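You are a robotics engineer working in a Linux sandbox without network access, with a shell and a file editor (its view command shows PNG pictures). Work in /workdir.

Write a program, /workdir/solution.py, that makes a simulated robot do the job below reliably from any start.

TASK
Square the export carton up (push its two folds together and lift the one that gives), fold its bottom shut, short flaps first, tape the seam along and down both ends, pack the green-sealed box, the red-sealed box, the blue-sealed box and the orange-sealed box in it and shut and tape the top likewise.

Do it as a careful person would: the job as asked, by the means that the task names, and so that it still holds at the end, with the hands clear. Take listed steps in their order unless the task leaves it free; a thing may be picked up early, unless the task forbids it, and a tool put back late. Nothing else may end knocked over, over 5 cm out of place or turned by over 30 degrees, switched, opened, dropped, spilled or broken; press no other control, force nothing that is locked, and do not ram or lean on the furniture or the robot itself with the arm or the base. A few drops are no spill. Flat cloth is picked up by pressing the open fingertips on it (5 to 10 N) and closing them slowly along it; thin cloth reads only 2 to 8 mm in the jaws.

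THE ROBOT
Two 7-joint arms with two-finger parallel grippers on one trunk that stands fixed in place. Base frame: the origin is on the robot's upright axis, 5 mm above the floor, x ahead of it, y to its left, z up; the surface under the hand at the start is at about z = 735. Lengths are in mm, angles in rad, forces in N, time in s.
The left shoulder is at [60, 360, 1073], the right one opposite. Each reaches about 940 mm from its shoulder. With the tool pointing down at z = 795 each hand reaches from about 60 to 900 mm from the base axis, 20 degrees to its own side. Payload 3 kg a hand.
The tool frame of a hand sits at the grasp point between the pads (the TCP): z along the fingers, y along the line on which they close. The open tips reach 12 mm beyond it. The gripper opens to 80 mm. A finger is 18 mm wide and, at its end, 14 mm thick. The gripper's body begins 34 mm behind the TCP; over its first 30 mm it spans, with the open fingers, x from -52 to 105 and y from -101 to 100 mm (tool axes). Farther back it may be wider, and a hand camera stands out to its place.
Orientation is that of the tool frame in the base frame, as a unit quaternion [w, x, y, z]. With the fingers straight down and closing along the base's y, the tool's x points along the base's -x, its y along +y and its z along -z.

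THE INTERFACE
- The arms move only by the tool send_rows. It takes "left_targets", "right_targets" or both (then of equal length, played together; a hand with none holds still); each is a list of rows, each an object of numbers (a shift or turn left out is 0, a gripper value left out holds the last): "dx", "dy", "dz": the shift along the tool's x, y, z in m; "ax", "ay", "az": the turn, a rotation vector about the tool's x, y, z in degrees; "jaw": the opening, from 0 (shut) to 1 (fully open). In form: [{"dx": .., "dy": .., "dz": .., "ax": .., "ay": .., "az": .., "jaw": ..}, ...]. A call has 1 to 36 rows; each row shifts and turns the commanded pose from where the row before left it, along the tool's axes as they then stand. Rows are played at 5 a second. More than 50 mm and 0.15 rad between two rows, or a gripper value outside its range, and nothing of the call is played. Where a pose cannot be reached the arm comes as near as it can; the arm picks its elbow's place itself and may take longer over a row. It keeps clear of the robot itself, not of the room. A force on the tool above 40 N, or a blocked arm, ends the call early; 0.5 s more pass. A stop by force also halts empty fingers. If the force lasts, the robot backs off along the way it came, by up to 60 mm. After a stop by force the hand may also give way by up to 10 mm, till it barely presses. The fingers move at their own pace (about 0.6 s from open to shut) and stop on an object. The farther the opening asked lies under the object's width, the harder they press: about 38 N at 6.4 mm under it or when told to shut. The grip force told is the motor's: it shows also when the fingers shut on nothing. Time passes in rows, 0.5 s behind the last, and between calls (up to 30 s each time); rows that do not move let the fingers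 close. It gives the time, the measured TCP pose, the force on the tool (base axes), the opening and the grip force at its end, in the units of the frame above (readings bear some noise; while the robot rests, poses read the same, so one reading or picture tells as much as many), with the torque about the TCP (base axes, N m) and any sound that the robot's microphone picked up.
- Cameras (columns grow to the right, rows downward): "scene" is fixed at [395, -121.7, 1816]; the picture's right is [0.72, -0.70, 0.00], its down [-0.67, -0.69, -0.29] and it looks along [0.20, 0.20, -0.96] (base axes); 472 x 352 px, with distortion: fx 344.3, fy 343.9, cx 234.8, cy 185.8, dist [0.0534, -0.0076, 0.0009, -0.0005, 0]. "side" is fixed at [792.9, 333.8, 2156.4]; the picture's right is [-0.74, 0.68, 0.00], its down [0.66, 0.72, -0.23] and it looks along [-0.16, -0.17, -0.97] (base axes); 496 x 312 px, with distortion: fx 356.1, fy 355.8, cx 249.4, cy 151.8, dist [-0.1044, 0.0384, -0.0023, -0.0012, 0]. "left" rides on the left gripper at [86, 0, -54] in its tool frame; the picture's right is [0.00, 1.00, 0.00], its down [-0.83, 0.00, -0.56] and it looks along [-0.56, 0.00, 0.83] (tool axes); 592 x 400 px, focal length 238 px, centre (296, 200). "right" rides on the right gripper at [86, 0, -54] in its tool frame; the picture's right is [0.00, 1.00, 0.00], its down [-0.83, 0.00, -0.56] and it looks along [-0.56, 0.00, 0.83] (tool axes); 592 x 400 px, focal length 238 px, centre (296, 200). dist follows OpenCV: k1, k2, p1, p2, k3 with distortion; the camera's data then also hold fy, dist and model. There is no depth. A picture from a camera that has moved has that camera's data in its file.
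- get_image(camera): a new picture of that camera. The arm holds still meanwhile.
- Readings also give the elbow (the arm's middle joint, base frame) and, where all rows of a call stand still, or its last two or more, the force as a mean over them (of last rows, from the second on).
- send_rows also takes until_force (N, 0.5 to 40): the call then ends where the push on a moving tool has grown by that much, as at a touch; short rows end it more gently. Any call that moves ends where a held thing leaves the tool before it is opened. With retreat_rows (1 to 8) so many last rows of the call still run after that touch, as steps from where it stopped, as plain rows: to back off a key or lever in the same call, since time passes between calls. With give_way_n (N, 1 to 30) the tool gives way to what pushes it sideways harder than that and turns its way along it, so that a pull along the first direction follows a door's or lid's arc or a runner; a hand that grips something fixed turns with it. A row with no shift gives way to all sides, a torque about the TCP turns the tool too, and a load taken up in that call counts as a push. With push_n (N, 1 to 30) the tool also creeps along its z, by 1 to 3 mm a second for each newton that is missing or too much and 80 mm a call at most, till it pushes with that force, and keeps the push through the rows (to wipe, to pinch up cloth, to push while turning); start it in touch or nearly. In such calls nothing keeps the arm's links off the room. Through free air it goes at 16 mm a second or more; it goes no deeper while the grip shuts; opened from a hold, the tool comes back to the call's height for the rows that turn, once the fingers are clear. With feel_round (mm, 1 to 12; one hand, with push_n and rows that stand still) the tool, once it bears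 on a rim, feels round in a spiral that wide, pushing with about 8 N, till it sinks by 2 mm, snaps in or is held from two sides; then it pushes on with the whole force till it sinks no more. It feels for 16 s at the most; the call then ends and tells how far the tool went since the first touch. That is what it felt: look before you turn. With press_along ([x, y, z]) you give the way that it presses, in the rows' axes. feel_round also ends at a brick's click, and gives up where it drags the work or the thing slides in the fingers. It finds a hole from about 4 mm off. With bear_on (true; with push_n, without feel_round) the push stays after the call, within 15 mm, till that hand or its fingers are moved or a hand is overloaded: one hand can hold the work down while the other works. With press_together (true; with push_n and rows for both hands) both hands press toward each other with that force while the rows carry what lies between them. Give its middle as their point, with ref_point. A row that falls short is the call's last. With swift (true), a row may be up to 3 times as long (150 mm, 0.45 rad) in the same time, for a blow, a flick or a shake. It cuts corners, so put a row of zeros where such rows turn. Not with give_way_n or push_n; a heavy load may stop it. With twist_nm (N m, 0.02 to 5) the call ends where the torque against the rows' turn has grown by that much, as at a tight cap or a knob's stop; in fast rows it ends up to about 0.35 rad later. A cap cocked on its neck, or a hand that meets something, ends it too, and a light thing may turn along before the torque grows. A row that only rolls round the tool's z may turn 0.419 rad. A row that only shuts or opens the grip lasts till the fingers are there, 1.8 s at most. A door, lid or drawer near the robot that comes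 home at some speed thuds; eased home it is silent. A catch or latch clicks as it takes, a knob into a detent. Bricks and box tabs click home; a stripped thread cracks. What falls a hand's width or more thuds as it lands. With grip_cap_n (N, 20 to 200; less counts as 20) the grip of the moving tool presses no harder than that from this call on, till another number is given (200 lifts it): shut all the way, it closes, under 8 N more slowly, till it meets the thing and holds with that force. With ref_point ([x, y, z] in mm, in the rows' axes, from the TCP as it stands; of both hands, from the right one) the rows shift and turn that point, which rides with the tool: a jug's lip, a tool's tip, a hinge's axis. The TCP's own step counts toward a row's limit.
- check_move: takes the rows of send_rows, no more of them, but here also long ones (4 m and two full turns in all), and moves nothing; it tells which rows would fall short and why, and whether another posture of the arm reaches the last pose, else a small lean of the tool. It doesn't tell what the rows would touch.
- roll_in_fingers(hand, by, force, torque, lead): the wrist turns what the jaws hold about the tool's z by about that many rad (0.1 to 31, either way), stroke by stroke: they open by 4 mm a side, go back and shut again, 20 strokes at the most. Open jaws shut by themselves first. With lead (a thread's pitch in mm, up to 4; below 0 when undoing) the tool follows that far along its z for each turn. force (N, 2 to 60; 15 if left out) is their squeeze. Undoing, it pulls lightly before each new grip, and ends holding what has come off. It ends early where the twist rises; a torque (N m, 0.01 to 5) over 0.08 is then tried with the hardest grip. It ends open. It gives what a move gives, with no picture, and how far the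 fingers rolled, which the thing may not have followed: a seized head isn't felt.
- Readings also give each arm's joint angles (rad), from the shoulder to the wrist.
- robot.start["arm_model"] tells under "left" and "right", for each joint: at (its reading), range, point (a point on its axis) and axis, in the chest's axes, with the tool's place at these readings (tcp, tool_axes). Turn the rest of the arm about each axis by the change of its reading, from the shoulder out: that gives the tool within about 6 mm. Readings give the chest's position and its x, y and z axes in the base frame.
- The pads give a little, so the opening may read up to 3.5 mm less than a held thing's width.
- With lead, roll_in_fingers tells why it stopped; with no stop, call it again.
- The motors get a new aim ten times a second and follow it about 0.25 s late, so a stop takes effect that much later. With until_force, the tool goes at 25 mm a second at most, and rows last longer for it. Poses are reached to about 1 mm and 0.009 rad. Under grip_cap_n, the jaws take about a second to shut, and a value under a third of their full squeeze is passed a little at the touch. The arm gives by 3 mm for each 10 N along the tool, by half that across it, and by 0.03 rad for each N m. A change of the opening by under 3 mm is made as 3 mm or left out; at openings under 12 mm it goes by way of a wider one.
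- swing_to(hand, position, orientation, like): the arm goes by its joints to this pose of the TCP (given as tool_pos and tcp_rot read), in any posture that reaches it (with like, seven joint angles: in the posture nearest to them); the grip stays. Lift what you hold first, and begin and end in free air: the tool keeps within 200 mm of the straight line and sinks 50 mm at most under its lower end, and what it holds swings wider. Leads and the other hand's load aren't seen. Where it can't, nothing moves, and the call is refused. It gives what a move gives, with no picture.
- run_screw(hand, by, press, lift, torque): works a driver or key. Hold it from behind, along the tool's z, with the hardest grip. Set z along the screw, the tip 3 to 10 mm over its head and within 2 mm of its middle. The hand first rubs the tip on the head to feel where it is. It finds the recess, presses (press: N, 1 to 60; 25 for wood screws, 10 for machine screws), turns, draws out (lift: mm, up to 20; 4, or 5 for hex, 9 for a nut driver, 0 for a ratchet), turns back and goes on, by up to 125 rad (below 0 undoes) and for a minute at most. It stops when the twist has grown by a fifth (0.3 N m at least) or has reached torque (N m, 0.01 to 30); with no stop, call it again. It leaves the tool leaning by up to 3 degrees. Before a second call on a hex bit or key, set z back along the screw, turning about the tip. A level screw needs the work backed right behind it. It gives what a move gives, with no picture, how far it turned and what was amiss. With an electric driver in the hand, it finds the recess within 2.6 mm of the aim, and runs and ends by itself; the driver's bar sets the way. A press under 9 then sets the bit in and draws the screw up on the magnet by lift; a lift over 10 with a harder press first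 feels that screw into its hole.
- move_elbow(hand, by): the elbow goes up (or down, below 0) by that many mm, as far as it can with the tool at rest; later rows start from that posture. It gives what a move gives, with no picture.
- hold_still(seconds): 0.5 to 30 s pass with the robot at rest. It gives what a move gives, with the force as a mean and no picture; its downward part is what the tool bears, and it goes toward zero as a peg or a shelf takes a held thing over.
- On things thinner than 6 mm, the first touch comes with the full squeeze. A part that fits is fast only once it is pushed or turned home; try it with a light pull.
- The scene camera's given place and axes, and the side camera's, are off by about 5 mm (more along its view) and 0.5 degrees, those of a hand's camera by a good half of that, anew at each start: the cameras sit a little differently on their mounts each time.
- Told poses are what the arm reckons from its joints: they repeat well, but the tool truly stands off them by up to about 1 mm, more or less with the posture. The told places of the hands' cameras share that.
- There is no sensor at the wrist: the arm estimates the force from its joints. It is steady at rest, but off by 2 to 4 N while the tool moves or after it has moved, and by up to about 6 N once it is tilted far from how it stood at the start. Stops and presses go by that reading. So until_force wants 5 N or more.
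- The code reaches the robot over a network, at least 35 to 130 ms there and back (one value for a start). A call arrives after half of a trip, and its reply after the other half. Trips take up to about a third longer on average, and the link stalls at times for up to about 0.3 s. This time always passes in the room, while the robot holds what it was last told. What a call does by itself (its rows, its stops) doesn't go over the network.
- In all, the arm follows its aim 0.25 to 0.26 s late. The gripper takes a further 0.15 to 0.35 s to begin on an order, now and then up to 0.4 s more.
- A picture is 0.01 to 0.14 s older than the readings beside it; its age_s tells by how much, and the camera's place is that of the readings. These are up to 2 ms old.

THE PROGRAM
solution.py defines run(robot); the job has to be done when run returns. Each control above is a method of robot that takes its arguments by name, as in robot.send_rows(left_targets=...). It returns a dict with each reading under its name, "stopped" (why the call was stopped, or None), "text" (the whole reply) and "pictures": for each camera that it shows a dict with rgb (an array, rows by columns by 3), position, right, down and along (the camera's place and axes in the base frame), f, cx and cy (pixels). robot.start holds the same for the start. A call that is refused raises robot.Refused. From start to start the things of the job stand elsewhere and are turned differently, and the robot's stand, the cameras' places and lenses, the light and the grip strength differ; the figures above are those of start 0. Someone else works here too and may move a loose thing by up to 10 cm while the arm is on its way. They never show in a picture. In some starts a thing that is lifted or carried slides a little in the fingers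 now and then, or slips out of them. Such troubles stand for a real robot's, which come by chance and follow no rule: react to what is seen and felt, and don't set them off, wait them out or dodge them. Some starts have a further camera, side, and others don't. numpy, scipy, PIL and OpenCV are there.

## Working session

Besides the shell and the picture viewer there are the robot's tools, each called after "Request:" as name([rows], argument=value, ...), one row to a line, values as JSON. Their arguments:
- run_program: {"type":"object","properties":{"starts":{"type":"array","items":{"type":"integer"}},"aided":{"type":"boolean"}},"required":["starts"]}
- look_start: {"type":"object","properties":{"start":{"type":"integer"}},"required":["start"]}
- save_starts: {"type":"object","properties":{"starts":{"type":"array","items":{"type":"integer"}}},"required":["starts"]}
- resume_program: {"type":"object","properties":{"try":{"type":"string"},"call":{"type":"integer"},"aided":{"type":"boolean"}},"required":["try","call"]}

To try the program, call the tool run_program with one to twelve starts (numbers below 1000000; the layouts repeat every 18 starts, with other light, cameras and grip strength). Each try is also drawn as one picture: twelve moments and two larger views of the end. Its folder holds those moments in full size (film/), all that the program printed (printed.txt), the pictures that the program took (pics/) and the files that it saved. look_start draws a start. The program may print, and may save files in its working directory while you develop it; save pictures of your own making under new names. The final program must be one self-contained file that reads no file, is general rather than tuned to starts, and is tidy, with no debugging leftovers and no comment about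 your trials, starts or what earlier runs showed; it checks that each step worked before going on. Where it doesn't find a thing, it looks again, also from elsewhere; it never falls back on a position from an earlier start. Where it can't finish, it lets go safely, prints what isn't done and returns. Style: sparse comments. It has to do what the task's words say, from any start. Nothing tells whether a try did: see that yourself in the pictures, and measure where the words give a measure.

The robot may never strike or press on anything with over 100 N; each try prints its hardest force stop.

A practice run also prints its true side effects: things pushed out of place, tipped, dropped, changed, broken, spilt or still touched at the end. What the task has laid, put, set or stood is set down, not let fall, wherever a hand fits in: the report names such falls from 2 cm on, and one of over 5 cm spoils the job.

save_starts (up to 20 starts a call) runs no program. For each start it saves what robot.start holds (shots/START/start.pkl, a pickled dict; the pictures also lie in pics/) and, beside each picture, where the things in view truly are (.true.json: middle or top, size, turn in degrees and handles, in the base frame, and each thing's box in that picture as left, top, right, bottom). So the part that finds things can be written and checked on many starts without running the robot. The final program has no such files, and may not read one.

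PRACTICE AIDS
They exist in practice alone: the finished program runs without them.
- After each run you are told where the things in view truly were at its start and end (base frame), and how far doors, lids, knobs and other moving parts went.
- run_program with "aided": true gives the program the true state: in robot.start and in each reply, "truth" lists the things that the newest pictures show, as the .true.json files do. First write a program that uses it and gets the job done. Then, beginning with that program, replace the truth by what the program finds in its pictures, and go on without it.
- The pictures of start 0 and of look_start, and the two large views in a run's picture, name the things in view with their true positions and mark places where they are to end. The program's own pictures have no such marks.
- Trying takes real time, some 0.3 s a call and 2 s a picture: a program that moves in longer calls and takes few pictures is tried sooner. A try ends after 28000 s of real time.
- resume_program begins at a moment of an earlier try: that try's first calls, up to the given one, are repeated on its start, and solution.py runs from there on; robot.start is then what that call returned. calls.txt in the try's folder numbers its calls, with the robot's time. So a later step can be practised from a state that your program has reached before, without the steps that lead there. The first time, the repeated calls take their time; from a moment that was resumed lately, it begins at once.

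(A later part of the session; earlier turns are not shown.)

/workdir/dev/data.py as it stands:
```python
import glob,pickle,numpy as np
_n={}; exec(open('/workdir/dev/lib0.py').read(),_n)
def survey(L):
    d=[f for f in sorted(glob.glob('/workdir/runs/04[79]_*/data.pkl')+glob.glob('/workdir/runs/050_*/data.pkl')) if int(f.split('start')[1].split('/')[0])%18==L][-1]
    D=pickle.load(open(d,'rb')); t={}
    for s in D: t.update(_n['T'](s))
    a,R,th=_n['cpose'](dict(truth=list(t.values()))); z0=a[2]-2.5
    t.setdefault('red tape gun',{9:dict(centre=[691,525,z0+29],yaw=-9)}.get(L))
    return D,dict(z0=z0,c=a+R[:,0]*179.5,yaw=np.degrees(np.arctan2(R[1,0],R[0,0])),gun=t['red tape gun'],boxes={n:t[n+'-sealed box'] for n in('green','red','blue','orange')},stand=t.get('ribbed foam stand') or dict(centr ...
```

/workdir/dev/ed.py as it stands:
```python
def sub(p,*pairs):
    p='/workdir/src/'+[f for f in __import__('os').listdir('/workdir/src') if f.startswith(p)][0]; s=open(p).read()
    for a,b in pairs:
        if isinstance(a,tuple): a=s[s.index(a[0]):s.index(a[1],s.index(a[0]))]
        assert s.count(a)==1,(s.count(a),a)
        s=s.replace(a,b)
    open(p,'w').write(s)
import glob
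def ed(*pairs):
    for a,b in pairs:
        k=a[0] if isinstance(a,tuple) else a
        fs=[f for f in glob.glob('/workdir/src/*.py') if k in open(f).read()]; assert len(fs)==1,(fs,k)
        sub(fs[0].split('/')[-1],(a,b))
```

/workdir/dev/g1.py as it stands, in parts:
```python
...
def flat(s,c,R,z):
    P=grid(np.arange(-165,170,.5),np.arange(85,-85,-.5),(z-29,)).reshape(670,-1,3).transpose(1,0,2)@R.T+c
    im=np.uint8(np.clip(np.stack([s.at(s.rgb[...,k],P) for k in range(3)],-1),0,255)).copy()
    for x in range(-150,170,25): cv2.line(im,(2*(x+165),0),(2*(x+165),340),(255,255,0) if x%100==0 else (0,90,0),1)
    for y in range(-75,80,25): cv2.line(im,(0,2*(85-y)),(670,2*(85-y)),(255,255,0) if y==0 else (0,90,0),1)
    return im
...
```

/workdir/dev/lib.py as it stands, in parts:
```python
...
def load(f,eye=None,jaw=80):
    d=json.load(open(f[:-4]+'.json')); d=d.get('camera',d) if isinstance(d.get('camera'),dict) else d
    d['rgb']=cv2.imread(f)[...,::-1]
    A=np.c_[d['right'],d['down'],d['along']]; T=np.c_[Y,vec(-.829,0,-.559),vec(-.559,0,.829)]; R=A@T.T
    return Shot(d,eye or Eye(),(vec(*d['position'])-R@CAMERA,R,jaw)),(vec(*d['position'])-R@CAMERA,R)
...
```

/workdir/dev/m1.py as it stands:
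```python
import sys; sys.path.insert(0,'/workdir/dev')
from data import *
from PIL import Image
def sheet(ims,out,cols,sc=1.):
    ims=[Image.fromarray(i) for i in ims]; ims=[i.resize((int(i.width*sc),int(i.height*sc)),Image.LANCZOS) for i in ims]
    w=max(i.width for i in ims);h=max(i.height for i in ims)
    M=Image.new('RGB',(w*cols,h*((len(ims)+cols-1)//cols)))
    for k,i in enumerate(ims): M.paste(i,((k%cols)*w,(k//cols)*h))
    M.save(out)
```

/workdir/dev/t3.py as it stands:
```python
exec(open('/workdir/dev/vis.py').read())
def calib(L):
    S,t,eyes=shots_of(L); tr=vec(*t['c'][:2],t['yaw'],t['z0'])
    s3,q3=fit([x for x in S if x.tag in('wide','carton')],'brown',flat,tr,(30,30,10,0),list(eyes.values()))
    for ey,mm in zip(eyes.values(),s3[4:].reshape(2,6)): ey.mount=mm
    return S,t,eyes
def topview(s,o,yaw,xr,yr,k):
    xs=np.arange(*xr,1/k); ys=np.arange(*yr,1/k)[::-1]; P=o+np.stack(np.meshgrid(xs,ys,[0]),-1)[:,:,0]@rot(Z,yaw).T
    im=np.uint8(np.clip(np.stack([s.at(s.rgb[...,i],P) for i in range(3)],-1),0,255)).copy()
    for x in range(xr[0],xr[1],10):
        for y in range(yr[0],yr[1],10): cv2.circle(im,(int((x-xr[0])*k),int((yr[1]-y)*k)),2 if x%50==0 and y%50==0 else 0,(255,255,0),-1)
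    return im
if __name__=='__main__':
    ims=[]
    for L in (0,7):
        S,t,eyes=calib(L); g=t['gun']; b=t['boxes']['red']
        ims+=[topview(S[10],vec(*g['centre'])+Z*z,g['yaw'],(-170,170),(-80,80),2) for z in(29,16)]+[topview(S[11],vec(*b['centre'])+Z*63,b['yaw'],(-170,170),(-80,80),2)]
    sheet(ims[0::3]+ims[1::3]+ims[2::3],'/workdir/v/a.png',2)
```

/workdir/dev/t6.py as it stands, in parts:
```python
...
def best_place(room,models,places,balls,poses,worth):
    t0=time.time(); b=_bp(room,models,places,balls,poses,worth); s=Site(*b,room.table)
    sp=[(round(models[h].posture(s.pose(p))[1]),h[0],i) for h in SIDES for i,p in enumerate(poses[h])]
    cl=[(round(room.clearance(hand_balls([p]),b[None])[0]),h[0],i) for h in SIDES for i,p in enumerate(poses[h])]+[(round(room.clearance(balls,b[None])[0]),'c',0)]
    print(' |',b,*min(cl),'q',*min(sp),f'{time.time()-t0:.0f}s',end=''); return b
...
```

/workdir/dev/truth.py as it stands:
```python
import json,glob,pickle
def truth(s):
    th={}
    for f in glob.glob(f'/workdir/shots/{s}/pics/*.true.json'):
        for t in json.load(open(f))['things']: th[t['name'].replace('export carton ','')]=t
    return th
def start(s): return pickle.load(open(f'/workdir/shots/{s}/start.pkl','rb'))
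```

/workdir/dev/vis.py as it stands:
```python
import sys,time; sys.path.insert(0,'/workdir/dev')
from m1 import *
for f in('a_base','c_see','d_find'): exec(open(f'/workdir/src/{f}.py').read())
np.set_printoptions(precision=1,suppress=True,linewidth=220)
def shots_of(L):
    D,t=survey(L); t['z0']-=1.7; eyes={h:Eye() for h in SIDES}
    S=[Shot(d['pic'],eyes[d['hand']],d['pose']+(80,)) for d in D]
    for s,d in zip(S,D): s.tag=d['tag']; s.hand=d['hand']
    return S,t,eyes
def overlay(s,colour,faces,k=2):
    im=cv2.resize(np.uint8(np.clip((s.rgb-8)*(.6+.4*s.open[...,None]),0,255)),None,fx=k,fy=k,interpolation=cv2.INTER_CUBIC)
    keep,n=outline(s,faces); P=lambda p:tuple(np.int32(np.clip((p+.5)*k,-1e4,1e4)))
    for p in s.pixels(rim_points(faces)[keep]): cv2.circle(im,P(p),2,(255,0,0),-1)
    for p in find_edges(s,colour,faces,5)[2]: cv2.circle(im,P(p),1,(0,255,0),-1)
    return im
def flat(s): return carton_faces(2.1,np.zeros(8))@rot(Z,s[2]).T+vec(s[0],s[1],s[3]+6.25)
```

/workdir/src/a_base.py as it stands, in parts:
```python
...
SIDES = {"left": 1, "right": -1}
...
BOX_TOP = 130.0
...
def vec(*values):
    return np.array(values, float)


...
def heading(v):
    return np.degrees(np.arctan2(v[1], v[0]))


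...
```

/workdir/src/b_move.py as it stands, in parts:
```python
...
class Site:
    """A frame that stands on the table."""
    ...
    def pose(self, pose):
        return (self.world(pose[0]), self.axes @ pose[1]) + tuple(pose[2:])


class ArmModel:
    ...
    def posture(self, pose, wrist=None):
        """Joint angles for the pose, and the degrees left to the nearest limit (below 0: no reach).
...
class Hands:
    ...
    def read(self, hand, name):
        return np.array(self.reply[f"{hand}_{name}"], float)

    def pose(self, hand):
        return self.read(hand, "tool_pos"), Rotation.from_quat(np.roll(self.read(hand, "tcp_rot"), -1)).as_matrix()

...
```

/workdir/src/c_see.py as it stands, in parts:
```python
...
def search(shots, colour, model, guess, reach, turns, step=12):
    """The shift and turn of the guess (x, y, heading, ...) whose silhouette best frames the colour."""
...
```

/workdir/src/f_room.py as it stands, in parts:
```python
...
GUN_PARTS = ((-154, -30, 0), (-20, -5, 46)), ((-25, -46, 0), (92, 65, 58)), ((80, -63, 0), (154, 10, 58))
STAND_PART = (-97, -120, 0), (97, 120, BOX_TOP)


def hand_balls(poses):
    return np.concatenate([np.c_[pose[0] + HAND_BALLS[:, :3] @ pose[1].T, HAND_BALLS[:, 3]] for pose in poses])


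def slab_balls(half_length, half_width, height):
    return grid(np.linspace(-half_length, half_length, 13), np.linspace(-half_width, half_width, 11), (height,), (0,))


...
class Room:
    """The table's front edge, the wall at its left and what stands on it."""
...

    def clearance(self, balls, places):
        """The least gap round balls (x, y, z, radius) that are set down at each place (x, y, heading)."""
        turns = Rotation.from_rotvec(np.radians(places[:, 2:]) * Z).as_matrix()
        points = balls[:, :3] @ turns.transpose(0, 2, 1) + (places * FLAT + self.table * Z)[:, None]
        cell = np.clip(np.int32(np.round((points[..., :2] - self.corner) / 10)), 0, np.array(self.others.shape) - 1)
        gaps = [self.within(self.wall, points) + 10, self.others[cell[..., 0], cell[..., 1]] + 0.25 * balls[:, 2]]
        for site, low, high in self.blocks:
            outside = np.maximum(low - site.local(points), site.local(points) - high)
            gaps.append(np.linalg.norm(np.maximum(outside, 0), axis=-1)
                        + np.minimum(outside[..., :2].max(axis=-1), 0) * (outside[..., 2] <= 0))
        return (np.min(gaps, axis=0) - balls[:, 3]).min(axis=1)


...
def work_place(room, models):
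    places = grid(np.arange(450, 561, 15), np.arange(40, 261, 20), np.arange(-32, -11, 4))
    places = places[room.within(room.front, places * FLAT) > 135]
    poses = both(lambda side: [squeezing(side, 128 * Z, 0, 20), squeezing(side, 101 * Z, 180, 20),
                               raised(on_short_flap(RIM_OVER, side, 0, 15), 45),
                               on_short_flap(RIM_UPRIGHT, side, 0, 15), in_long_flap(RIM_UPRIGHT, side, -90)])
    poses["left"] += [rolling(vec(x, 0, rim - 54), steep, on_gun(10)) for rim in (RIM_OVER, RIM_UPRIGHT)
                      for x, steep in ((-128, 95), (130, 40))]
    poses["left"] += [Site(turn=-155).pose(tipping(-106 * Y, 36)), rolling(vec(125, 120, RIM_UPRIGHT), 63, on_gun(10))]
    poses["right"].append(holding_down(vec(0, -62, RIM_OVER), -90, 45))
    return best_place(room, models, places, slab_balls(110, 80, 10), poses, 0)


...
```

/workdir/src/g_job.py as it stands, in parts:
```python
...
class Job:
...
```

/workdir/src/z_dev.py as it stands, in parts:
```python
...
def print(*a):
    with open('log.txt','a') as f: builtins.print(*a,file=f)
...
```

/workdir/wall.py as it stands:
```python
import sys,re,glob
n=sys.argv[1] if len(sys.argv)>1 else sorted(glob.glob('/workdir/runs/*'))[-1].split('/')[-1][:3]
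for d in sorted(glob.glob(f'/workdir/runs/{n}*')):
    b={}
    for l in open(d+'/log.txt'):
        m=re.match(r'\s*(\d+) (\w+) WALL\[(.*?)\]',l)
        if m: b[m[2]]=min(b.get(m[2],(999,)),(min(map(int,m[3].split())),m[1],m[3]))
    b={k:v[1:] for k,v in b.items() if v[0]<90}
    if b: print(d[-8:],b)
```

```bash
cd /workdir && cat src/z_dev.py; cat lg.sh sm.sh last.sh; ls runs | tail -15
```

```text
# ---- DEV ONLY
import builtins, pickle, base64, zlib, sys, traceback
np.set_printoptions(precision=1,suppress=True,linewidth=250)
def print(*a):
    with open('log.txt','a') as f: builtins.print(*a,file=f)
I=lambda v:'['+' '.join(str(int(round(x))) for x in v)+']'
class Spy:
    def __init__(s,r): s.r=r; s.start=r.start; s.Refused=r.Refused; s.n=CALL0; s.truth={}; s.pics=0
    def __getattr__(s,name):
        def f(**k):
            s.n+=1
            if s.n>1500: raise SystemError('too many calls')
            try: r=getattr(s.r,name)(**k)
            except s.Refused as e: print(f'  {s.n} {name} REFUSED',[x.name for x in traceback.extract_stack() if hasattr(Job,x.name)][-2:],str(e)[:200]); raise
            if name=='get_image': s.pics+=1; s.truth.update({t['name'].replace('export carton ',''):t for t in r.get('truth',[])})
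            else:
                s.truth={}
                fr=[x for x in traceback.extract_stack() if hasattr(Job,x.name) and x.name not in('move','close_in','roll')]
                hs=[h for h in SIDES if h+'_targets' in k or k.get('hand')==h] or SIDES
                ex=[l.split('; the commanded')[0].replace('the force on the tool changed by as much as was asked','touch')[:200] for l in r['text'].split('\n') if l and not l.startswith(('hardest','time_s','left_','right_','chest','stops so','left joints allow','right joints allow'))]
                o=''
                with open('q.txt','a') as fq: builtins.print(s.n,name,fr[-1].name if fr else '',r['time_s'],*[I(np.degrees(r[h+'_joint angles']))+I(r[h+'_elbow'])+I(r[h+'_tool_pos']) for h in SIDES],file=fq)
                if getattr(JOB,'room',None):
                    P=JOB.hands.models['left'].forward(np.array(r['left_joint angles']))[2]; gap=JOB.room.within(JOB.room.wall,P[[2,3,4]])
                    if gap.min()<105: o+=f' WALL{I(gap)}'
                if name!='send_rows': o+=' '+name[:5]
                for h in hs:
                    q=np.degrees(r[h+'_joint angles']); lim=np.degrees(np.array(s.start['arm_model'][h]['range']).T) if 'arm_model' in s.start else LIM
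                    odd=abs(sin(q[2])*sin(q[1]))>.4 or min((q-lim[0]).min(),(lim[1]-q).min())<3
                    o+=f" {h[0]} F{I(r[h+'_force'])} w{r[h+'_gripper_width']:.1f}"+(f" Q{I(q)}" if odd else '')
                    if h=='left' and any('lay_tape' in x.name for x in fr) and JOB.carton is not None: o+=f" T{r[h+'_torque']@JOB.site.axes[:,1]:.2f}"
                if fr and any('tape' in x.name for x in fr) and r.get('truth') and 'left' in JOB.hands.loaded:
                    try:
                        t={t['name'].replace('export carton ',''):t for t in r['truth']}; S=JOB.site; c,R,_=true_carton(t); u=R[:,0]*np.sign(R[:,0]@S.axes[:,0])
                        o+=f" c{I(S.local(c)-(JOB.rim-75.5)*Z)} yaw{heading(u@S.axes):.0f} "+' '.join(f"{v['now']:.0f}" for n,v in sorted(t.items()) if 'flap' in n and abs(v['now']-90)>1 and ('bottom' in n)==(JOB.lie=='over'))
                        g=t.get('red tape gun')
                        if g: P=np.array(r['left_tool_pos']); G=Rotation.from_quat(np.roll(r['left_tcp_rot'],-1)).as_matrix()@on_gun()[1].T; o+=f" in{I((vec(*g['centre'])-P)@G+GUN_GRIP-29*Z)}"
                        if g and g['tilt']>80:
                            a=S.local(vec(*g['centre'])); d=S.local(vec(*g['handles'][0]))-a; st=np.degrees(np.arctan2(d[2],d[0]))+10.3
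                            o+=f" gun{I(a+frame(Y,-slope(st))@(GUN_ROLLER*FLAT)-(JOB.rim+BOARD)*Z)} st{st:.0f}"
                    except Exception as e: o+=' ?'
                th=[t for t in r.get('truth',[]) if t['name'].endswith('left wall')]
                if fr and fr[-1].name=='open_carton' and r.get('truth'):
                    try:
                        c,R,a=true_carton({t['name'].replace('export carton ',''):t for t in r['truth']}); S=JOB.site; d=R@(LENGTH*X+WIDTH*slope(a))/2
                        o+=f" near{I(S.local(c-d))} far{I(S.local(c+d))} L{I(S.local(vec(*r['left_tool_pos']))[::2])} R{I(S.local(vec(*r['right_tool_pos']))[::2])}"
                    except Exception: pass
                print(f"  {s.n} {fr[-1].name if fr else ''}"+o,f"th{th[0]['now']:.0f}" if th and fr and fr[-1].name in('square_up','open_carton','follow') else '',*ex)
            return r
        return f
LIM=np.array([[-164,-99,-164,6,-164,-33,-209],[164,99,164,174,164,179,119]])
def true_carton(t):
    th=None
    for n in('left wall','right wall','back wall'):
        if n in t: th=t[n]['now'] if n!='back wall' else 180-t[n]['now']
    d=vec(WIDTH*cos(th),0,WIDTH*sin(th)); C=vec(LENGTH,0,0); M={'left wall':d,'back wall':C+d,'right wall':C}; n=vec(sin(th),0,-cos(th))*1.75
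    for e,s in(('top',1),('bottom',-1)):
        M.update({f'front {e} flap':C/2+s*75.5*Y-1.75*Z,f'back {e} flap':C/2+d+s*75.5*Y+1.75*Z,f'left {e} flap':d/2+s*72*Y-n,f'right {e} flap':C+d/2+s*72*Y+n})
    a=np.array([M[n] for n in M if n in t]); q=np.array([t[n]['pivot'] for n in M if n in t]); R=Rotation.align_vectors(q-q.mean(0),a-a.mean(0))[0].as_matrix()
    return q.mean(0)-R@a.mean(0)+R@(C+d)/2,R,th
def spy_on():
    global fit
    _fit=fit; _init=Shot.__init__
    def init(s,p,e,h): _init(s,p,e,h); s.hand=h
    Shot.__init__=init
    for fn in('find_fallen_gun','gun_shift','rolling_over_place'):
        def logged(*a,_f=globals()[fn],_n=fn):
            r=_f(*a); print('#',_n,r); return r
        globals()[fn]=logged
    def tape_tint(shot,site,p,_f=globals()['tape_tint']):
        print('# tint',I(100*_f(shot,site,p if len(p)>2 else p[0]+grid((0,),(0,),range(5,-66,-10))))); return _f(shot,site,p)
    globals()['tape_tint']=tape_tint
    def fit(*a,**k):
        r=_fit(*a,**k); fit.last=(a,r); return r
    def wrap_(name,tell):
        old=getattr(Job,name)
        def new(self,*a,**k):
            try: return old(self,*a,**k)
            finally:
                try: print('*',name,f'p{self.hands.robot.pics} m{fit.last[1][1]:.2f}',*tell(self,self.hands.robot.truth,*a))
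                except Exception as e: print('*',name,'?',repr(e))
        setattr(Job,name,new)
    def carton(self,t,*a):
        (shots,_,model,*_),(s,m)=fit.last; yield s[:5]; yield I(s[5:13])
        pickle.dump(([(x.place,x.eye.gain,x.eye.mount,x.hand) for x in shots],fit.last[0][3],fit.last[0][4],s,self.lie,self.table,t),open(f'see{self.hands.robot.pics}.pkl','wb'))
        if m<.4:
            ims=[]
            for x in shots[:2]:
                im=np.uint8(np.clip(x.rgb-8,0,255)).copy()
                for p in x.pixels(rim_points(model(s[:13]))[outline(x,model(s[:13]))[0]]): cv2.circle(im,tuple(np.int32(np.clip(p+.5,-1e4,1e4)).tolist()),1,(255,0,0),-1)
                ims.append(im)
            cv2.imwrite(f'fit{self.hands.robot.pics}.png',np.hstack(ims)[...,::-1])
        if t:
            c,R,th=true_carton(t); yaw=heading(R[:,1])-90 if self.lie=='lying' else heading(R[:,0])
            yield 'err'; yield np.r_[(vec(*s[:2],0)-c*FLAT)@rot(Z,s[2])[:,:2],wrap(s[2]-yaw,180)]; yield f'th{th:.0f} z{c[2]-self.table:.1f}'
            yield ' '.join(f"{''.join(w[0] for w in n.split()[:2])}{v['now']:.0f}" for n,v in sorted(t.items()) if 'flap' in n and abs(v['now'])>2.5 and abs(v['now']-90)>1)
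    def gun(self,t,*a):
        yield self.gun; g=t.get('red tape gun')
        if g: yield 'err'; yield (self.gun-vec(*g['centre'][:2],g['yaw']))@rot(Z,g['yaw']); yield f"z{g['centre'][2]-self.table:.1f} tilt{g['tilt']}"
    def box(self,t,shots,seal,*a):
        p,a=self.boxes[seal]; yield seal; yield I(np.r_[p,a]); g=t.get(seal+'-sealed box')
        if g: yield 'err'; yield (p-g['centre']-63*Z)@rot(Z,a)
    wrap_('see_carton',carton); wrap_('calibrate',carton); wrap_('see_gun',gun); wrap_('see_fallen_gun',gun); wrap_('see_box',box)
def run(robot):
    global JOB
    spy_on(); robot=Spy(robot)
    if STATE:
        JOB=job=Job.__new__(Job); first,d=pickle.loads(zlib.decompress(base64.b64decode(STATE))); job.__dict__=unpack(d); job.hands.robot=robot; job.hands.reply=robot.start if 'left_force' in robot.start else job.hands.reply
    else: JOB=job=Job(robot); first=0
    for k,v in dict(gun_home=job.gun,gun_taken=False,tape_laid=False).items(): job.__dict__.setdefault(k,v)
    job.failures=Trouble,robot.Refused; job.bearings=itertools.cycle((120,40,170,80,0))
    if 'custom' in globals():
        job.hands.aim={h:job.hands.pose(h) for h in SIDES}
        try: return custom(job)
        except Exception: print(traceback.format_exc()); return
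    for i,(name,step) in enumerate(job.steps()):
        if i<first: continue
        pickle.dump((robot.n,i,pack(job.__dict__)),open(f'state{i}.pkl','wb'))
        if i>LAST: break
        print('==',i,name,'call',robot.n,'t',job.hands.reply['time_s'],job.work if i==4 else '')
        try:
            if RETRY:
                if not job.attempt(name,step): print('FAILED',name); return
            else: step()
        except Exception as e:
            print('FAILED',name,repr(e) if isinstance(e,Trouble) else traceback.format_exc())
            for c in('left','right','scene'): robot.get_image(camera=c)
            return
    print('DONE t',job.hands.reply['time_s'])
def pack(o):
    if isinstance(o,dict): return {k:pack(v) if k not in('robot','pictures','survey','failures','bearings') else [] for k,v in o.items()}
    if isinstance(o,(list,tuple)): return type(o)(pack(v) for v in o)
    if type(o).__name__ in('Hands','Eye','Site','Room','ArmModel'): return {'__cls':type(o).__name__,**pack(o.__dict__)}
    return o
def unpack(o):
    if isinstance(o,dict):
        d={k:unpack(v) for k,v in o.items() if k!='__cls'}
        if '__cls' not in o: return d
        c=globals()[o['__cls']]; x=c.__new__(c); x.__dict__=d; return x
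    if isinstance(o,(list,tuple)): return type(o)(unpack(v) for v in o)
    return o
# lg.sh [NNN|-] [grep pattern]
cd /workdir; n=$(basename $(bash last.sh) | cut -d_ -f1); [ -n "$1" ] && [ "$1" != - ] && n=$1
for d in $(ls -d runs/${n}* | sort -V); do echo "#### $d"; grep -E "${2:-.}" $d/log.txt | head -${4:-150} | cut -c1-${3:-220}; done
# summary of logs: sm.sh [NNN]
bash /workdir/lg.sh ${1:--} 'Trying|whole|REFUSED|leant|FAILED|DONE|Error|thud|crack|limit|blocked|out of reach|== 4' 230
python3 /workdir/wall.py $1
D=$(ls -d /workdir/runs/* | sort -V | tail -1); echo $D
102_start37
103_start37
104_start54
104_start58
105_start37
106_start10
106_start11
106_start40
106_start56
106_start61
106_start65
106_start67
106_start70
107_start56
108_start56
```

```bash
cd /workdir && cp dev/W.pkl dev/W_old.pkl && cat > /tmp/e.py <<'EOF'
exec(open('/workdir/dev/ed.py').read())
ed(("STAND_PART = (-97, -120, 0), (97, 120, BOX_TOP)\n","STAND_PART = (-97, -120, 0), (97, 120, BOX_TOP)\nPICKING_ROOM = (-45, -190, 0), (45, 190, 230)\n"),
("    def clearance(self, balls, places):","    def clearance(self, balls, places, *more_blocks):"),
("        for site, low, high in self.blocks:\n            outside","        for site, low, high in (*self.blocks, *more_blocks):\n            outside"),
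("    return best_place(room, models, places, slab_balls(110, 80, 10), poses, 0)",
 "    to_picking = room.clearance(slab_balls(112, 135, 200), places, (room.blocks[-1][0], *PICKING_ROOM))\n    return best_place(room, models, places, slab_balls(110, 80, 10), poses, -30 * np.exp(-to_picking / 8))"))
EOF
python3 /tmp/e.py && cat > dev/t7.py <<'EOF'
src=open('/workdir/dev/t6.py').read().split("ims=[]")[0]; exec(src)
Wo=pickle.load(open('/workdir/dev/W_old.pkl','rb')); W={}
for L in range(18):
    S,t,eyes=calib(L); z0=t['z0']; tr=vec(*t['c'][:2],t['yaw'],z0); g=t['gun'] or dict(centre=[790,560],yaw=10)
    room=Room(S[:2]+S[5:7]+S[8:],z0,flat(tr),Site(*g['centre'][:2],g['yaw'],z0),Site(*t['stand']['centre'][:2],t['stand']['yaw'],z0))
    print(L,end=''); w=work_place(room,M); W[L]=w
    print(' pick',room.clearance(slab_balls(112,135,200),np.array([w,Wo[L]]),(room.blocks[-1][0],*PICKING_ROOM)),'old',Wo[L],'stand',vec(*t['stand']['centre'][:2],t['stand']['yaw']))
EOF
time python3 dev/t7.py
```

```text
0 | [480.  80. -24.] 23 r 1 q 11 l 3 1s pick [38. 38.] old [480.  80. -24.] stand [ 649. -178.   87.]
1 | [450.  80. -24.] 31 c 0 q 7 l 7 2s pick [38. 28.] old [465. 100. -24.] stand [ 722.  -19. -170.]
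2 | [465. 120. -24.] 9 r 1 q 5 l 3 0s pick [74. 74.] old [465. 120. -24.] stand [ 468. -188.  -74.]
3 | [465.  60. -28.] 48 l 1 q 11 l 3 1s pick [86. 86.] old [465.  60. -28.] stand [ 633. -181.  -39.]
4 | [450.  40. -28.] 15 l 1 q 11 l 3 0s pick [24. 24.] old [450.  40. -28.] stand [ 652. -270.   34.]
5 | [465.  60. -28.] 43 c 0 q 11 l 3 2s pick [79. 79.] old [465.  60. -28.] stand [ 594. -213.  147.]
6 | [510.  40. -12.] 45 l 8 q 12 l 7 1s pick [126. 126.] old [510.  40. -12.] stand [834. -21. 176.]
7 | [450.  40. -32.] 7 l 1 q 7 l 6 0s pick [89. 89.] old [450.  40. -32.] stand [ 599. -260.  103.]
8 | [480.  80. -24.] 56 c 0 q 12 l 3 2s pick [89. 89.] old [480.  80. -24.] stand [ 680. -169.  167.]
9 | [480.  80. -24.] 42 l 8 q 12 l 3 2s pick [108. 108.] old [480.  80. -24.] stand [ 779. -173. -164.]
10 | [525. 100. -12.] 57 l 1 q 12 l 7 2s pick [42. 42.] old [525. 100. -12.] stand [ 790. -180. -148.]
11 | [480. 240. -32.] 16 l 8 q 1 r 1 3s pick [ 33. -26.] old [495. 180. -16.] stand [ 619. -124. -149.]
12 | [480.  80. -24.] 37 l 8 q 12 l 3 2s pick [93. 93.] old [480.  80. -24.] stand [ 771. -135.   12.]
13 | [495. 220. -28.] 13 l 9 q 0 r 1 1s pick [  8. -29.] old [510. 180. -20.] stand [ 594. -140.   15.]
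14 | [450.  40. -28.] 47 l 1 q 11 l 7 1s pick [132. 132.] old [450.  40. -28.] stand [ 708. -230.   -9.]
15 | [510. 140. -12.] 19 l 1 q 8 l 7 0s pick [34. 34.] old [510. 140. -12.] stand [ 565. -239.  180.]
16 | [450.  40. -28.] 40 r 1 q 11 l 7 1s pick [61. 61.] old [450.  40. -28.] stand [ 653. -186.  -71.]
17 | [450.  60. -32.] 36 l 9 q 9 l 3 0s pick [26.  4.] old [465.  60. -28.] stand [ 577. -276. -175.]
real	0m29.997s
user	0m29.719s
sys	0m0.271s
```

```bash
cd /workdir && grep -E "== 4|see_box|== 1[2-5]" runs/106_start10/log.txt | head -12 | cut -c1-200; grep -E "== 4|see_box" runs/106_start11/log.txt | head -6 | cut -c1-200; grep -A12 "== 12" runs/106_start10/log.txt | cut -c1-220; ls runs/106_start10
```

```text
* see_box p12 m0.79 green [591 -68 866 32] err [-0.5  0.5  0.1]
* see_box p12 m0.93 red [620 -118 866 32] err [-0.9  0.4  0.1]
* see_box p12 m0.92 blue [653 -166 866 32] err [-0.9  0.4  0.1]
* see_box p12 m1.00 orange [682 -216 866 32] err [-1.2  0.4  0.1]
== 4 square the carton up call 40 t 55.1 [450.  60. -32.]
== 12 pack the green-sealed box call 306 t 618.7 
* see_box p62 m0.77 green [591 -68 866 32] err [-0.3  0.4  0.1]
* see_box p63 m0.84 green [591 -68 866 32] err [-0.4  0.4  0.1]
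* see_box p64 m0.84 green [591 -68 866 32] err [-0.4  0.6  0.1]
* see_box p65 m0.91 green [592 -68 866 32] err [-0.3  0.1  0.1]
* see_box p66 m0.80 green [592 -68 866 32] err [-0.2  0.4  0.1]
* see_box p67 m0.88 green [591 -68 866 32] err [-0.6  0.6  0.1]
* see_box p12 m0.80 green [576 -49 870 31] err [2.1 0.2 0.2]
* see_box p12 m0.86 red [603 -100 870 31] err [ 0.8 -0.5  0.2]
* see_box p12 m0.98 blue [635 -149 870 31] err [ 1.  -0.3  0.2]
* see_box p12 m0.79 orange [664 -199 870 31] err [1.9 0.2 0.2]
== 4 square the carton up call 41 t 54.7 [495. 180. -16.]
* see_box p64 m0.68 green [575 -49 870 31] err [1.5 0.7 0.2]
== 12 pack the green-sealed box call 306 t 618.7 
  307 pack l F[-1 -2 1] w80.1 
  308 pack swing l F[0 -1 -1] w80.1 
  309 pack l F[0 -1 0] w80.1 
  310 view_from_above r F[0 0 0] w80.1 
  311 view_from_above swing r F[2 3 2] w80.1 
  312 view_from_above r F[1 3 2] w80.1 
* see_box p62 m0.77 green [591 -68 866 32] err [-0.3  0.4  0.1]
  314 pack swing r F[1 0 -1] w80.1 
  315 pack r F[0 2 1] w47.9  stopped in row 9 (right hand): the force on the tool passed its limit at 59 N (the readings are from after the stop)
Trying to pack the green-sealed box: stopped in row 9 (right hand): the force on the tool passed its limit at 59 N (the readings are from after the stop); the commanded pose is now the measured one
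  316 back_off r F[2 1 -1] w47.9 
  317 pack l F[-2 -1 0] w80.1 
calls.txt
film
film.png
log.txt
pics
printed.txt
q.txt
see14.pkl
see16.pkl
see18.pkl
see20.pkl
see22.pkl
see24.pkl
see26.pkl
see27.pkl
see29.pkl
see31.pkl
see33.pkl
see35.pkl
see37.pkl
see39.pkl
see41.pkl
see43.pkl
see51.pkl
see55.pkl
see57.pkl
see59.pkl
see6.pkl
see61.pkl
see8.pkl
solution.py
state0.pkl
state1.pkl
state10.pkl
state11.pkl
state12.pkl
state2.pkl
state3.pkl
state4.pkl
state5.pkl
state6.pkl
state7.pkl
state8.pkl
state9.pkl
```

```bash
cd /workdir && cat dev/truth.py | head -30; sed -n 1,30p dev/t3.py | cut -c1-250; ls shots | tr '\n' ' '; python3 - <<'EOF'
import json,glob
for s in (10,28):
  for f in sorted(glob.glob(f'/workdir/shots/{s}/pics/*scene*.true.json')):
    d=json.load(open(f)); d=d if isinstance(d,list) else d.get('things',d)
    for t in d:
        if 'flap' not in t['name'] and 'wall' not in t['name']: print(s,t['name'],t.get('centre'),t.get('yaw'))
EOF
```

```text
import json,glob,pickle
def truth(s):
    th={}
    for f in glob.glob(f'/workdir/shots/{s}/pics/*.true.json'):
        for t in json.load(open(f))['things']: th[t['name'].replace('export carton ','')]=t
    return th
def start(s): return pickle.load(open(f'/workdir/shots/{s}/start.pkl','rb'))
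exec(open('/workdir/dev/vis.py').read())
def calib(L):
    S,t,eyes=shots_of(L); tr=vec(*t['c'][:2],t['yaw'],t['z0'])
    s3,q3=fit([x for x in S if x.tag in('wide','carton')],'brown',flat,tr,(30,30,10,0),list(eyes.values()))
    for ey,mm in zip(eyes.values(),s3[4:].reshape(2,6)): ey.mount=mm
    return S,t,eyes
def topview(s,o,yaw,xr,yr,k):
    xs=np.arange(*xr,1/k); ys=np.arange(*yr,1/k)[::-1]; P=o+np.stack(np.meshgrid(xs,ys,[0]),-1)[:,:,0]@rot(Z,yaw).T
    im=np.uint8(np.clip(np.stack([s.at(s.rgb[...,i],P) for i in range(3)],-1),0,255)).copy()
    for x in range(xr[0],xr[1],10):
        for y in range(yr[0],yr[1],10): cv2.circle(im,(int((x-xr[0])*k),int((yr[1]-y)*k)),2 if x%50==0 and y%50==0 else 0,(255,255,0),-1)
    return im
if __name__=='__main__':
    ims=[]
    for L in (0,7):
        S,t,eyes=calib(L); g=t['gun']; b=t['boxes']['red']
        ims+=[topview(S[10],vec(*g['centre'])+Z*z,g['yaw'],(-170,170),(-80,80),2) for z in(29,16)]+[topview(S[11],vec(*b['centre'])+Z*63,b['yaw'],(-170,170),(-80,80),2)]
    sheet(ims[0::3]+ims[1::3]+ims[2::3],'/workdir/v/a.png',2)
0 1 10 11 12 13 14 15 16 17 2 3 4 5 6 7 8 9 10 green-sealed box [592.0, -68.0, 803.0] -148.0
10 export carton inside None -149.0
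10 red-sealed box [621.0, -118.0, 803.0] -148.0
10 blue-sealed box [654.0, -166.0, 803.0] -148.0
10 orange-sealed box [683.0, -216.0, 803.0] -148.0
10 ribbed foam stand [638.0, -142.0, 753.0] -148.0
```

View /workdir/runs/106_start10/film.png

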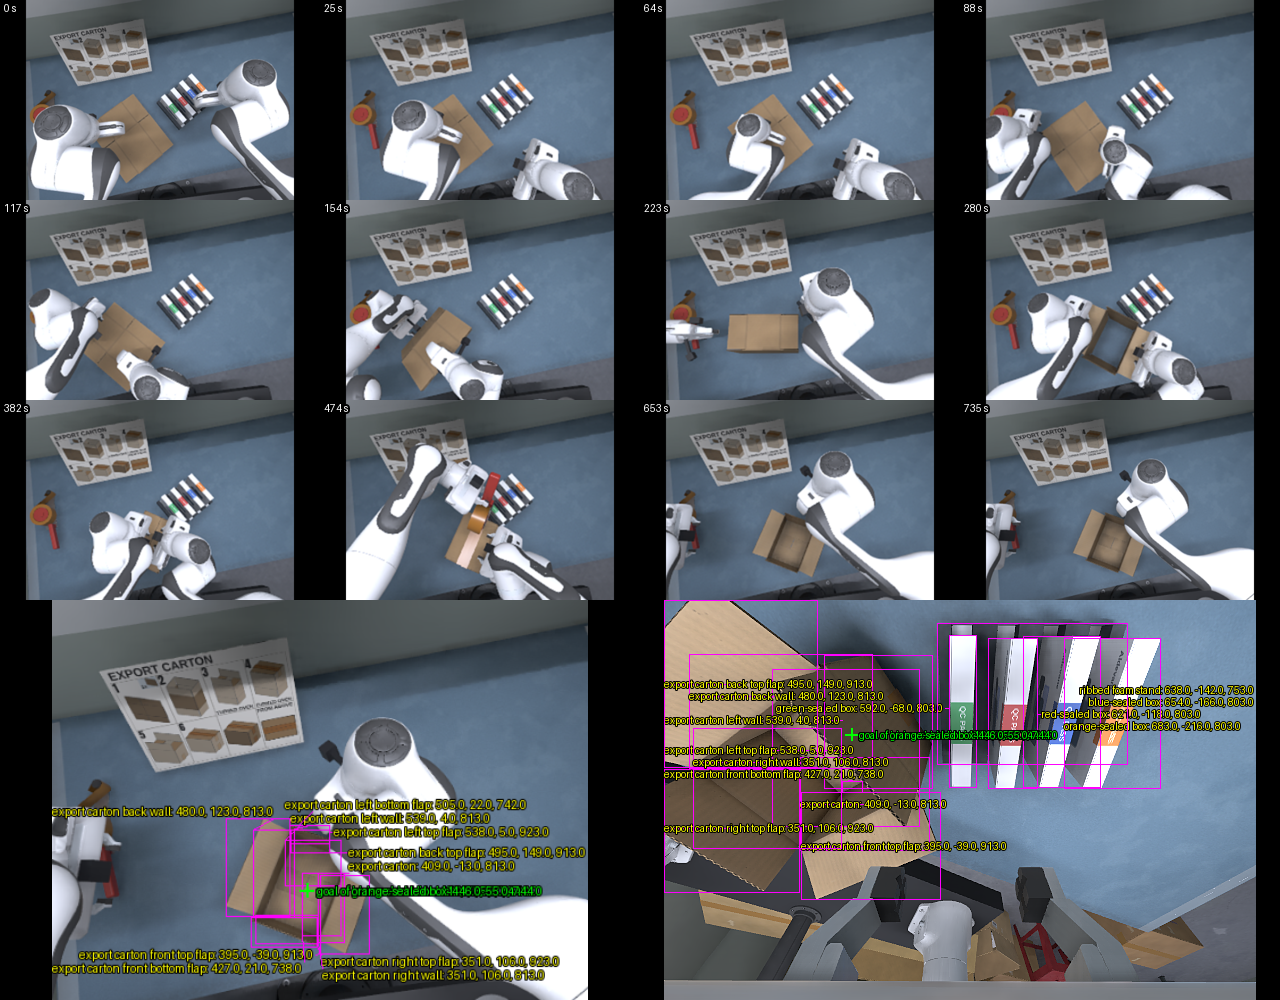

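```bash
cd /workdir && cat dev/lib.py | head -30; cat > dev/t8.py <<'EOF'
import glob,pickle,time,sys,re
exec(''.join(open(f).read() for f in sorted(glob.glob('/workdir/src/[a-y]_*.py'))))
np.set_printoptions(precision=0,suppress=True)
def unpack(o):
    if isinstance(o,dict):
        d={k:unpack(v) for k,v in o.items() if k!='__cls'}
        if '__cls' not in o: return d
        c=globals()[o['__cls']]; x=c.__new__(c); x.__dict__=d; return x
    if isinstance(o,(list,tuple)): return type(o)(unpack(v) for v in o)
    return o
def jobs():
    best={}
    for f in sorted(glob.glob('/workdir/runs/*/state4.pkl')):
        s=int(re.search(r'start(\d+)',f).group(1)); best[s]=f
    for s in sorted(best,key=lambda s:(s%18,s)):
        try:
            j=Job.__new__(Job); j.__dict__=unpack(pickle.load(open(best[s],'rb'))[2]); j.room.others; j.room.wall; j.hands.models['left'].roll_sign
        except Exception as e: continue
        yield s,j
if __name__=='__main__':
    _bp=best_place
    def best_place(room,models,places,balls,poses,worth):
        b=_bp(room,models,places,balls,poses,worth); s=Site(*b,room.table)
        sp=[(round(models[h].posture(s.pose(p))[1]),h[0],i) for h in SIDES for i,p in enumerate(poses[h])]
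        cl=[(round(room.clearance(hand_balls([p]),b[None])[0]),h[0],i) for h in SIDES for i,p in enumerate(poses[h])]+[(round(room.clearance(balls,b[None])[0]),'c',0)]
        print(' |',b,*min(cl),'q',*min(sp),end=''); return b
    for s,j in jobs():
        print(s%18,s,end=''); w=work_place(j.room,j.hands.models); st=j.room.blocks[-1][0]
        print(' pick',j.room.clearance(slab_balls(112,135,200),np.array([w,j.work]),(st,*PICKING_ROOM)),'old' if (w!=j.work).any() else '',j.work if (w!=j.work).any() else '','stand',st.origin[:2],round(heading(st.axes[:,0])))
EOF
time python3 dev/t8.py
```

```text
import sys,glob,json,pickle,time,os
for f in sorted(glob.glob('/workdir/src/[a-g]_*.py')): exec(open(f).read())
np.set_printoptions(precision=1,suppress=True,linewidth=220)
def load(f,eye=None,jaw=80):
    d=json.load(open(f[:-4]+'.json')); d=d.get('camera',d) if isinstance(d.get('camera'),dict) else d
    d['rgb']=cv2.imread(f)[...,::-1]
    A=np.c_[d['right'],d['down'],d['along']]; T=np.c_[Y,vec(-.829,0,-.559),vec(-.559,0,.829)]; R=A@T.T
    return Shot(d,eye or Eye(),(vec(*d['position'])-R@CAMERA,R,jaw)),(vec(*d['position'])-R@CAMERA,R)
def sheet(ims,cols,out='/workdir/v/a.png'):
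    h=max(i.shape[0] for i in ims); w=max(i.shape[1] for i in ims); o=np.zeros((h*-(-len(ims)//cols),w*cols,3),np.uint8)
    for k,i in enumerate(ims): o[k//cols*h:k//cols*h+i.shape[0],k%cols*w:k%cols*w+i.shape[1]]=i
    cv2.imwrite(out,o[...,::-1])
0 0 | [480.  80. -24.] 24 r 1 q 11 l 3 pick [37. 37.]   stand [ 649. -178.] 87
0 36 | [480.  80. -24.] 23 r 1 q 12 l 3 pick [37. 37.]   stand [ 649. -176.] 87
1 1 | [450.  80. -24.] 30 c 0 q 7 l 3 pick [35. 39.] old [450.  40. -28.] stand [721. -19.] 10
1 37 | [450.  80. -24.] 30 c 0 q 7 l 3 pick [36. 27.] old [465. 100. -24.] stand [722. -18.] 11
2 2 | [465. 120. -24.] 10 l 1 q 5 l 3 pick [74. 74.]   stand [ 468. -189.] 106
2 38 | [465. 120. -24.] 9 r 1 q 6 l 3 pick [74. 74.]   stand [ 467. -189.] 106
2 56 | [465. 120. -24.] 10 l 1 q 5 l 3 pick [75. 75.]   stand [ 467. -189.] 106
3 3 | [510.  40. -12.] 45 r 1 q 12 l 7 pick [85. 85.]   stand [ 734. -170.] 141
4 4 | [450.  40. -28.] 15 l 1 q 11 l 7 pick [25. 25.]   stand [ 653. -270.] 33
4 40 | [450.  40. -28.] 15 l 1 q 11 l 7 pick [25. 25.]   stand [ 652. -270.] 33
5 5 | [480.  80. -24.] 35 r 1 q 12 l 3 pick [75. 76.] old [465.  60. -24.] stand [ 593. -214.] 147
6 6 | [510.  40. -12.] 45 l 8 q 12 l 7 pick [125. 120.] old [525.  80. -12.] stand [832. -21.] -4
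7 7 | [450.  40. -32.] 7 l 1 q 7 l 6 pick [88. 87.] old [450.  40. -28.] stand [ 598. -259.] 103
7 43 | [450.  40. -32.] 7 l 1 q 8 l 6 pick [87. 87.]   stand [ 600. -259.] 102
7 61 | [450.  40. -32.] 7 l 1 q 7 l 6 pick [88. 88.]   stand [ 600. -260.] 102
8 8 | [480.  80. -24.] 55 c 0 q 12 l 3 pick [88. 88.]   stand [ 679. -169.] 167
9 9 | [480.  80. -24.] 37 l 8 q 12 l 3 pick [108.  67.] old [510.  40. -12.] stand [ 779. -173.] 16
10 10 | [480. 200. -16.] 9 l 1 q 2 l 3 pick [ 10. -20.] old [450.  60. -32.] stand [ 637. -142.] 32
11 11 | [480. 240. -32.] 20 l 8 q 0 r 1 pick [ 33. -26.] old [495. 180. -16.] stand [ 619. -124.] 31
11 65 | [480. 260. -32.] 16 l 8 q 1 l 3 pick [ 49. -27.] old [495. 180. -16.] stand [ 619. -124.] 31
12 12 | [450.  40. -28.] 58 l 1 q 11 l 7 pick [147.  85.] old [510.  40. -12.] stand [ 775. -235.] 12
13 13 | [480. 220. -20.] 17 l 9 q 0 l 3 pick [ 13. -31.] old [510. 180. -20.] stand [ 596. -140.] 15
13 49 | [480. 220. -24.] 13 l 9 q 2 l 3 pick [ 13. -29.] old [495. 180. -24.] stand [ 596. -141.] 15
13 67 | [480. 220. -24.] 4 l 9 q 1 l 3 pick [ 12. -31.] old [495. 180. -24.] stand [ 596. -139.] 15
14 14 | [450.  40. -28.] 48 l 1 q 11 l 7 pick [133. 133.]   stand [ 709. -230.] 170
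15 15 | [510. 140. -12.] 15 l 9 q 9 l 7 pick [35.  7.] old [450.  60. -32.] stand [ 565. -241.] 0
16 16 | [450.  40. -28.] 40 r 1 q 11 l 7 pick [63. 63.]   stand [ 654. -188.] 109
16 70 | [450.  40. -28.] 41 r 1 q 11 l 3 pick [62. 62.]   stand [ 654. -187.] 109
17 17 | [450.  60. -32.] 36 l 9 q 9 l 3 pick [25.  3.] old [465.  60. -28.] stand [ 577. -275.] 5
real	0m35.934s
user	0m35.643s
sys	0m0.391s
```

```bash
cd /workdir && sed -i 's/slab_balls(112, 135, 200)/slab_balls(112, 80, 200)/' src/f_room.py && sed -i 's/slab_balls(112,135,200)/slab_balls(112,80,200)/' dev/t8.py && python3 dev/t8.py | grep -E "^(1|10|11|13|15|17|4) "; cat dev/vis.py | grep -n "def shots_of" -A22 | cut -c1-220; python3 - <<'EOF'
import sys; sys.path.insert(0,'/workdir/dev')
from truth import truth
for s in (3,10,12): print(s,truth(s).get('ribbed foam stand',{}).get('centre'))
EOF
```

```text
1 1 | [465. 100. -24.] 26 c 0 q 7 l 3 pick [48. 73.] old [450.  40. -28.] stand [721. -19.] 10
1 37 | [450.  80. -24.] 30 c 0 q 7 l 3 pick [67. 48.] old [465. 100. -24.] stand [722. -18.] 11
4 4 | [450.  40. -28.] 15 l 1 q 11 l 7 pick [43. 43.]   stand [ 653. -270.] 33
4 40 | [450.  40. -28.] 15 l 1 q 11 l 7 pick [43. 43.]   stand [ 652. -270.] 33
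10 10 | [495. 160. -12.] 16 l 8 q 6 l 7 pick [ 20. -27.] old [450.  60. -32.] stand [ 637. -142.] 32
11 11 | [495. 180. -16.] 18 r 1 q 6 l 3 pick [16. 16.]   stand [ 619. -124.] 31
11 65 | [495. 180. -16.] 17 r 1 q 6 l 3 pick [15. 15.]   stand [ 619. -124.] 31
13 13 | [495. 200. -20.] 34 r 1 q 4 l 3 pick [35. 12.] old [510. 180. -20.] stand [ 596. -140.] 15
13 49 | [495. 200. -24.] 31 l 9 q 5 l 3 pick [32. 13.] old [495. 180. -24.] stand [ 596. -141.] 15
13 67 | [495. 200. -24.] 23 l 9 q 5 l 3 pick [31. 12.] old [495. 180. -24.] stand [ 596. -139.] 15
15 15 | [510. 140. -12.] 15 l 9 q 9 l 7 pick [89. 10.] old [450.  60. -32.] stand [ 565. -241.] 0
17 17 | [465.  60. -28.] 25 r 1 q 11 l 3 pick [25. 25.]   stand [ 577. -275.] 5
5:def shots_of(L):
6-    D,t=survey(L); t['z0']-=1.7; eyes={h:Eye() for h in SIDES}
7-    S=[Shot(d['pic'],eyes[d['hand']],d['pose']+(80,)) for d in D]
8-    for s,d in zip(S,D): s.tag=d['tag']; s.hand=d['hand']
9-    return S,t,eyes
10-def overlay(s,colour,faces,k=2):
11-    im=cv2.resize(np.uint8(np.clip((s.rgb-8)*(.6+.4*s.open[...,None]),0,255)),None,fx=k,fy=k,interpolation=cv2.INTER_CUBIC)
12-    keep,n=outline(s,faces); P=lambda p:tuple(np.int32(np.clip((p+.5)*k,-1e4,1e4)))
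13-    for p in s.pixels(rim_points(faces)[keep]): cv2.circle(im,P(p),2,(255,0,0),-1)
14-    for p in find_edges(s,colour,faces,5)[2]: cv2.circle(im,P(p),1,(0,255,0),-1)
15-    return im
16-def flat(s): return carton_faces(2.1,np.zeros(8))@rot(Z,s[2]).T+vec(s[0],s[1],s[3]+6.25)
3 [732.0, -169.0, 765.0]
10 [638.0, -142.0, 753.0]
12 None
```

```bash
cd /workdir && grep -rn "def survey" -A16 dev/*.py | cut -c1-260 | head -40
```

```text
dev/data.py:3:def survey(L):
dev/data.py-4-    d=[f for f in sorted(glob.glob('/workdir/runs/04[79]_*/data.pkl')+glob.glob('/workdir/runs/050_*/data.pkl')) if int(f.split('start')[1].split('/')[0])%18==L][-1]
dev/data.py-5-    D=pickle.load(open(d,'rb')); t={}
dev/data.py-6-    for s in D: t.update(_n['T'](s))
dev/data.py-7-    a,R,th=_n['cpose'](dict(truth=list(t.values()))); z0=a[2]-2.5
dev/data.py-8-    t.setdefault('red tape gun',{9:dict(centre=[691,525,z0+29],yaw=-9)}.get(L))
dev/data.py-9-    return D,dict(z0=z0,c=a+R[:,0]*179.5,yaw=np.degrees(np.arctan2(R[1,0],R[0,0])),gun=t['red tape gun'],boxes={n:t[n+'-sealed box'] for n in('green','red','blue','orange')},stand=t.get('ribbed foam stand') or dict(centre=np.mean([v['centre'] for
```

```bash
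cd /workdir && cat > /tmp/a.py <<'EOF'
import sys; sys.path.insert(0,'/workdir/dev')
exec(open('/workdir/dev/data.py').read())
for L in (3,10,12):
    d=[f for f in sorted(glob.glob('/workdir/runs/04[79]_*/data.pkl')+glob.glob('/workdir/runs/050_*/data.pkl')) if int(f.split('start')[1].split('/')[0])%18==L][-1]
    D=pickle.load(open(d,'rb')); print(d,[ (s['tag'],_n['T'](s).get('red-sealed box',{}).get('centre')) for s in D if _n['T'](s).get('red-sealed box')])
EOF
python3 /tmp/a.py | cut -c1-600
```

```text
/workdir/runs/049_start21/data.pkl [('wide', [616.0, -204.0, 803.0]), ('wide', [616.0, -204.0, 803.0]), ('fwd', [616.0, -204.0, 803.0]), ('fwd', [616.0, -204.0, 803.0]), ('carton', [616.0, -204.0, 803.0]), ('carton', [616.0, -204.0, 803.0]), ('carton', [616.0, -204.0, 803.0]), ('carton', [616.0, -204.0, 803.0]), ('carton', [616.0, -204.0, 803.0]), ('carton', [616.0, -204.0, 803.0]), ('gun', [616.0, -204.0, 803.0]), ('boxes', [616.0, -204.0, 803.0])]
/workdir/runs/049_start28/data.pkl [('wide', [774.0, -156.0, 816.0]), ('wide', [774.0, -156.0, 816.0]), ('fwd', [774.0, -156.0, 816.0]), ('fwd', [774.0, -156.0, 816.0]), ('carton', [774.0, -156.0, 816.0]), ('carton', [774.0, -156.0, 816.0]), ('carton', [774.0, -156.0, 816.0]), ('carton', [774.0, -156.0, 816.0]), ('carton', [774.0, -156.0, 816.0]), ('carton', [774.0, -156.0, 816.0])]
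/workdir/runs/049_start30/data.pkl [('wide', [779.0, -163.0, 806.0]), ('wide', [779.0, -163.0, 806.0]), ('fwd', [779.0, -163.0, 806.0]), ('fwd', [779.0, -163.0, 806.0]), ('carton', [779.0, -163.0, 806.0]), ('carton', [779.0, -163.0, 806.0]), ('carton', [779.0, -163.0, 806.0]), ('carton', [779.0, -163.0, 806.0]), ('carton', [779.0, -163.0, 806.0]), ('carton', [779.0, -163.0, 806.0]), ('gun', [779.0, -163.0, 806.0]), ('boxes', [779.0, -163.0, 806.0])]
```

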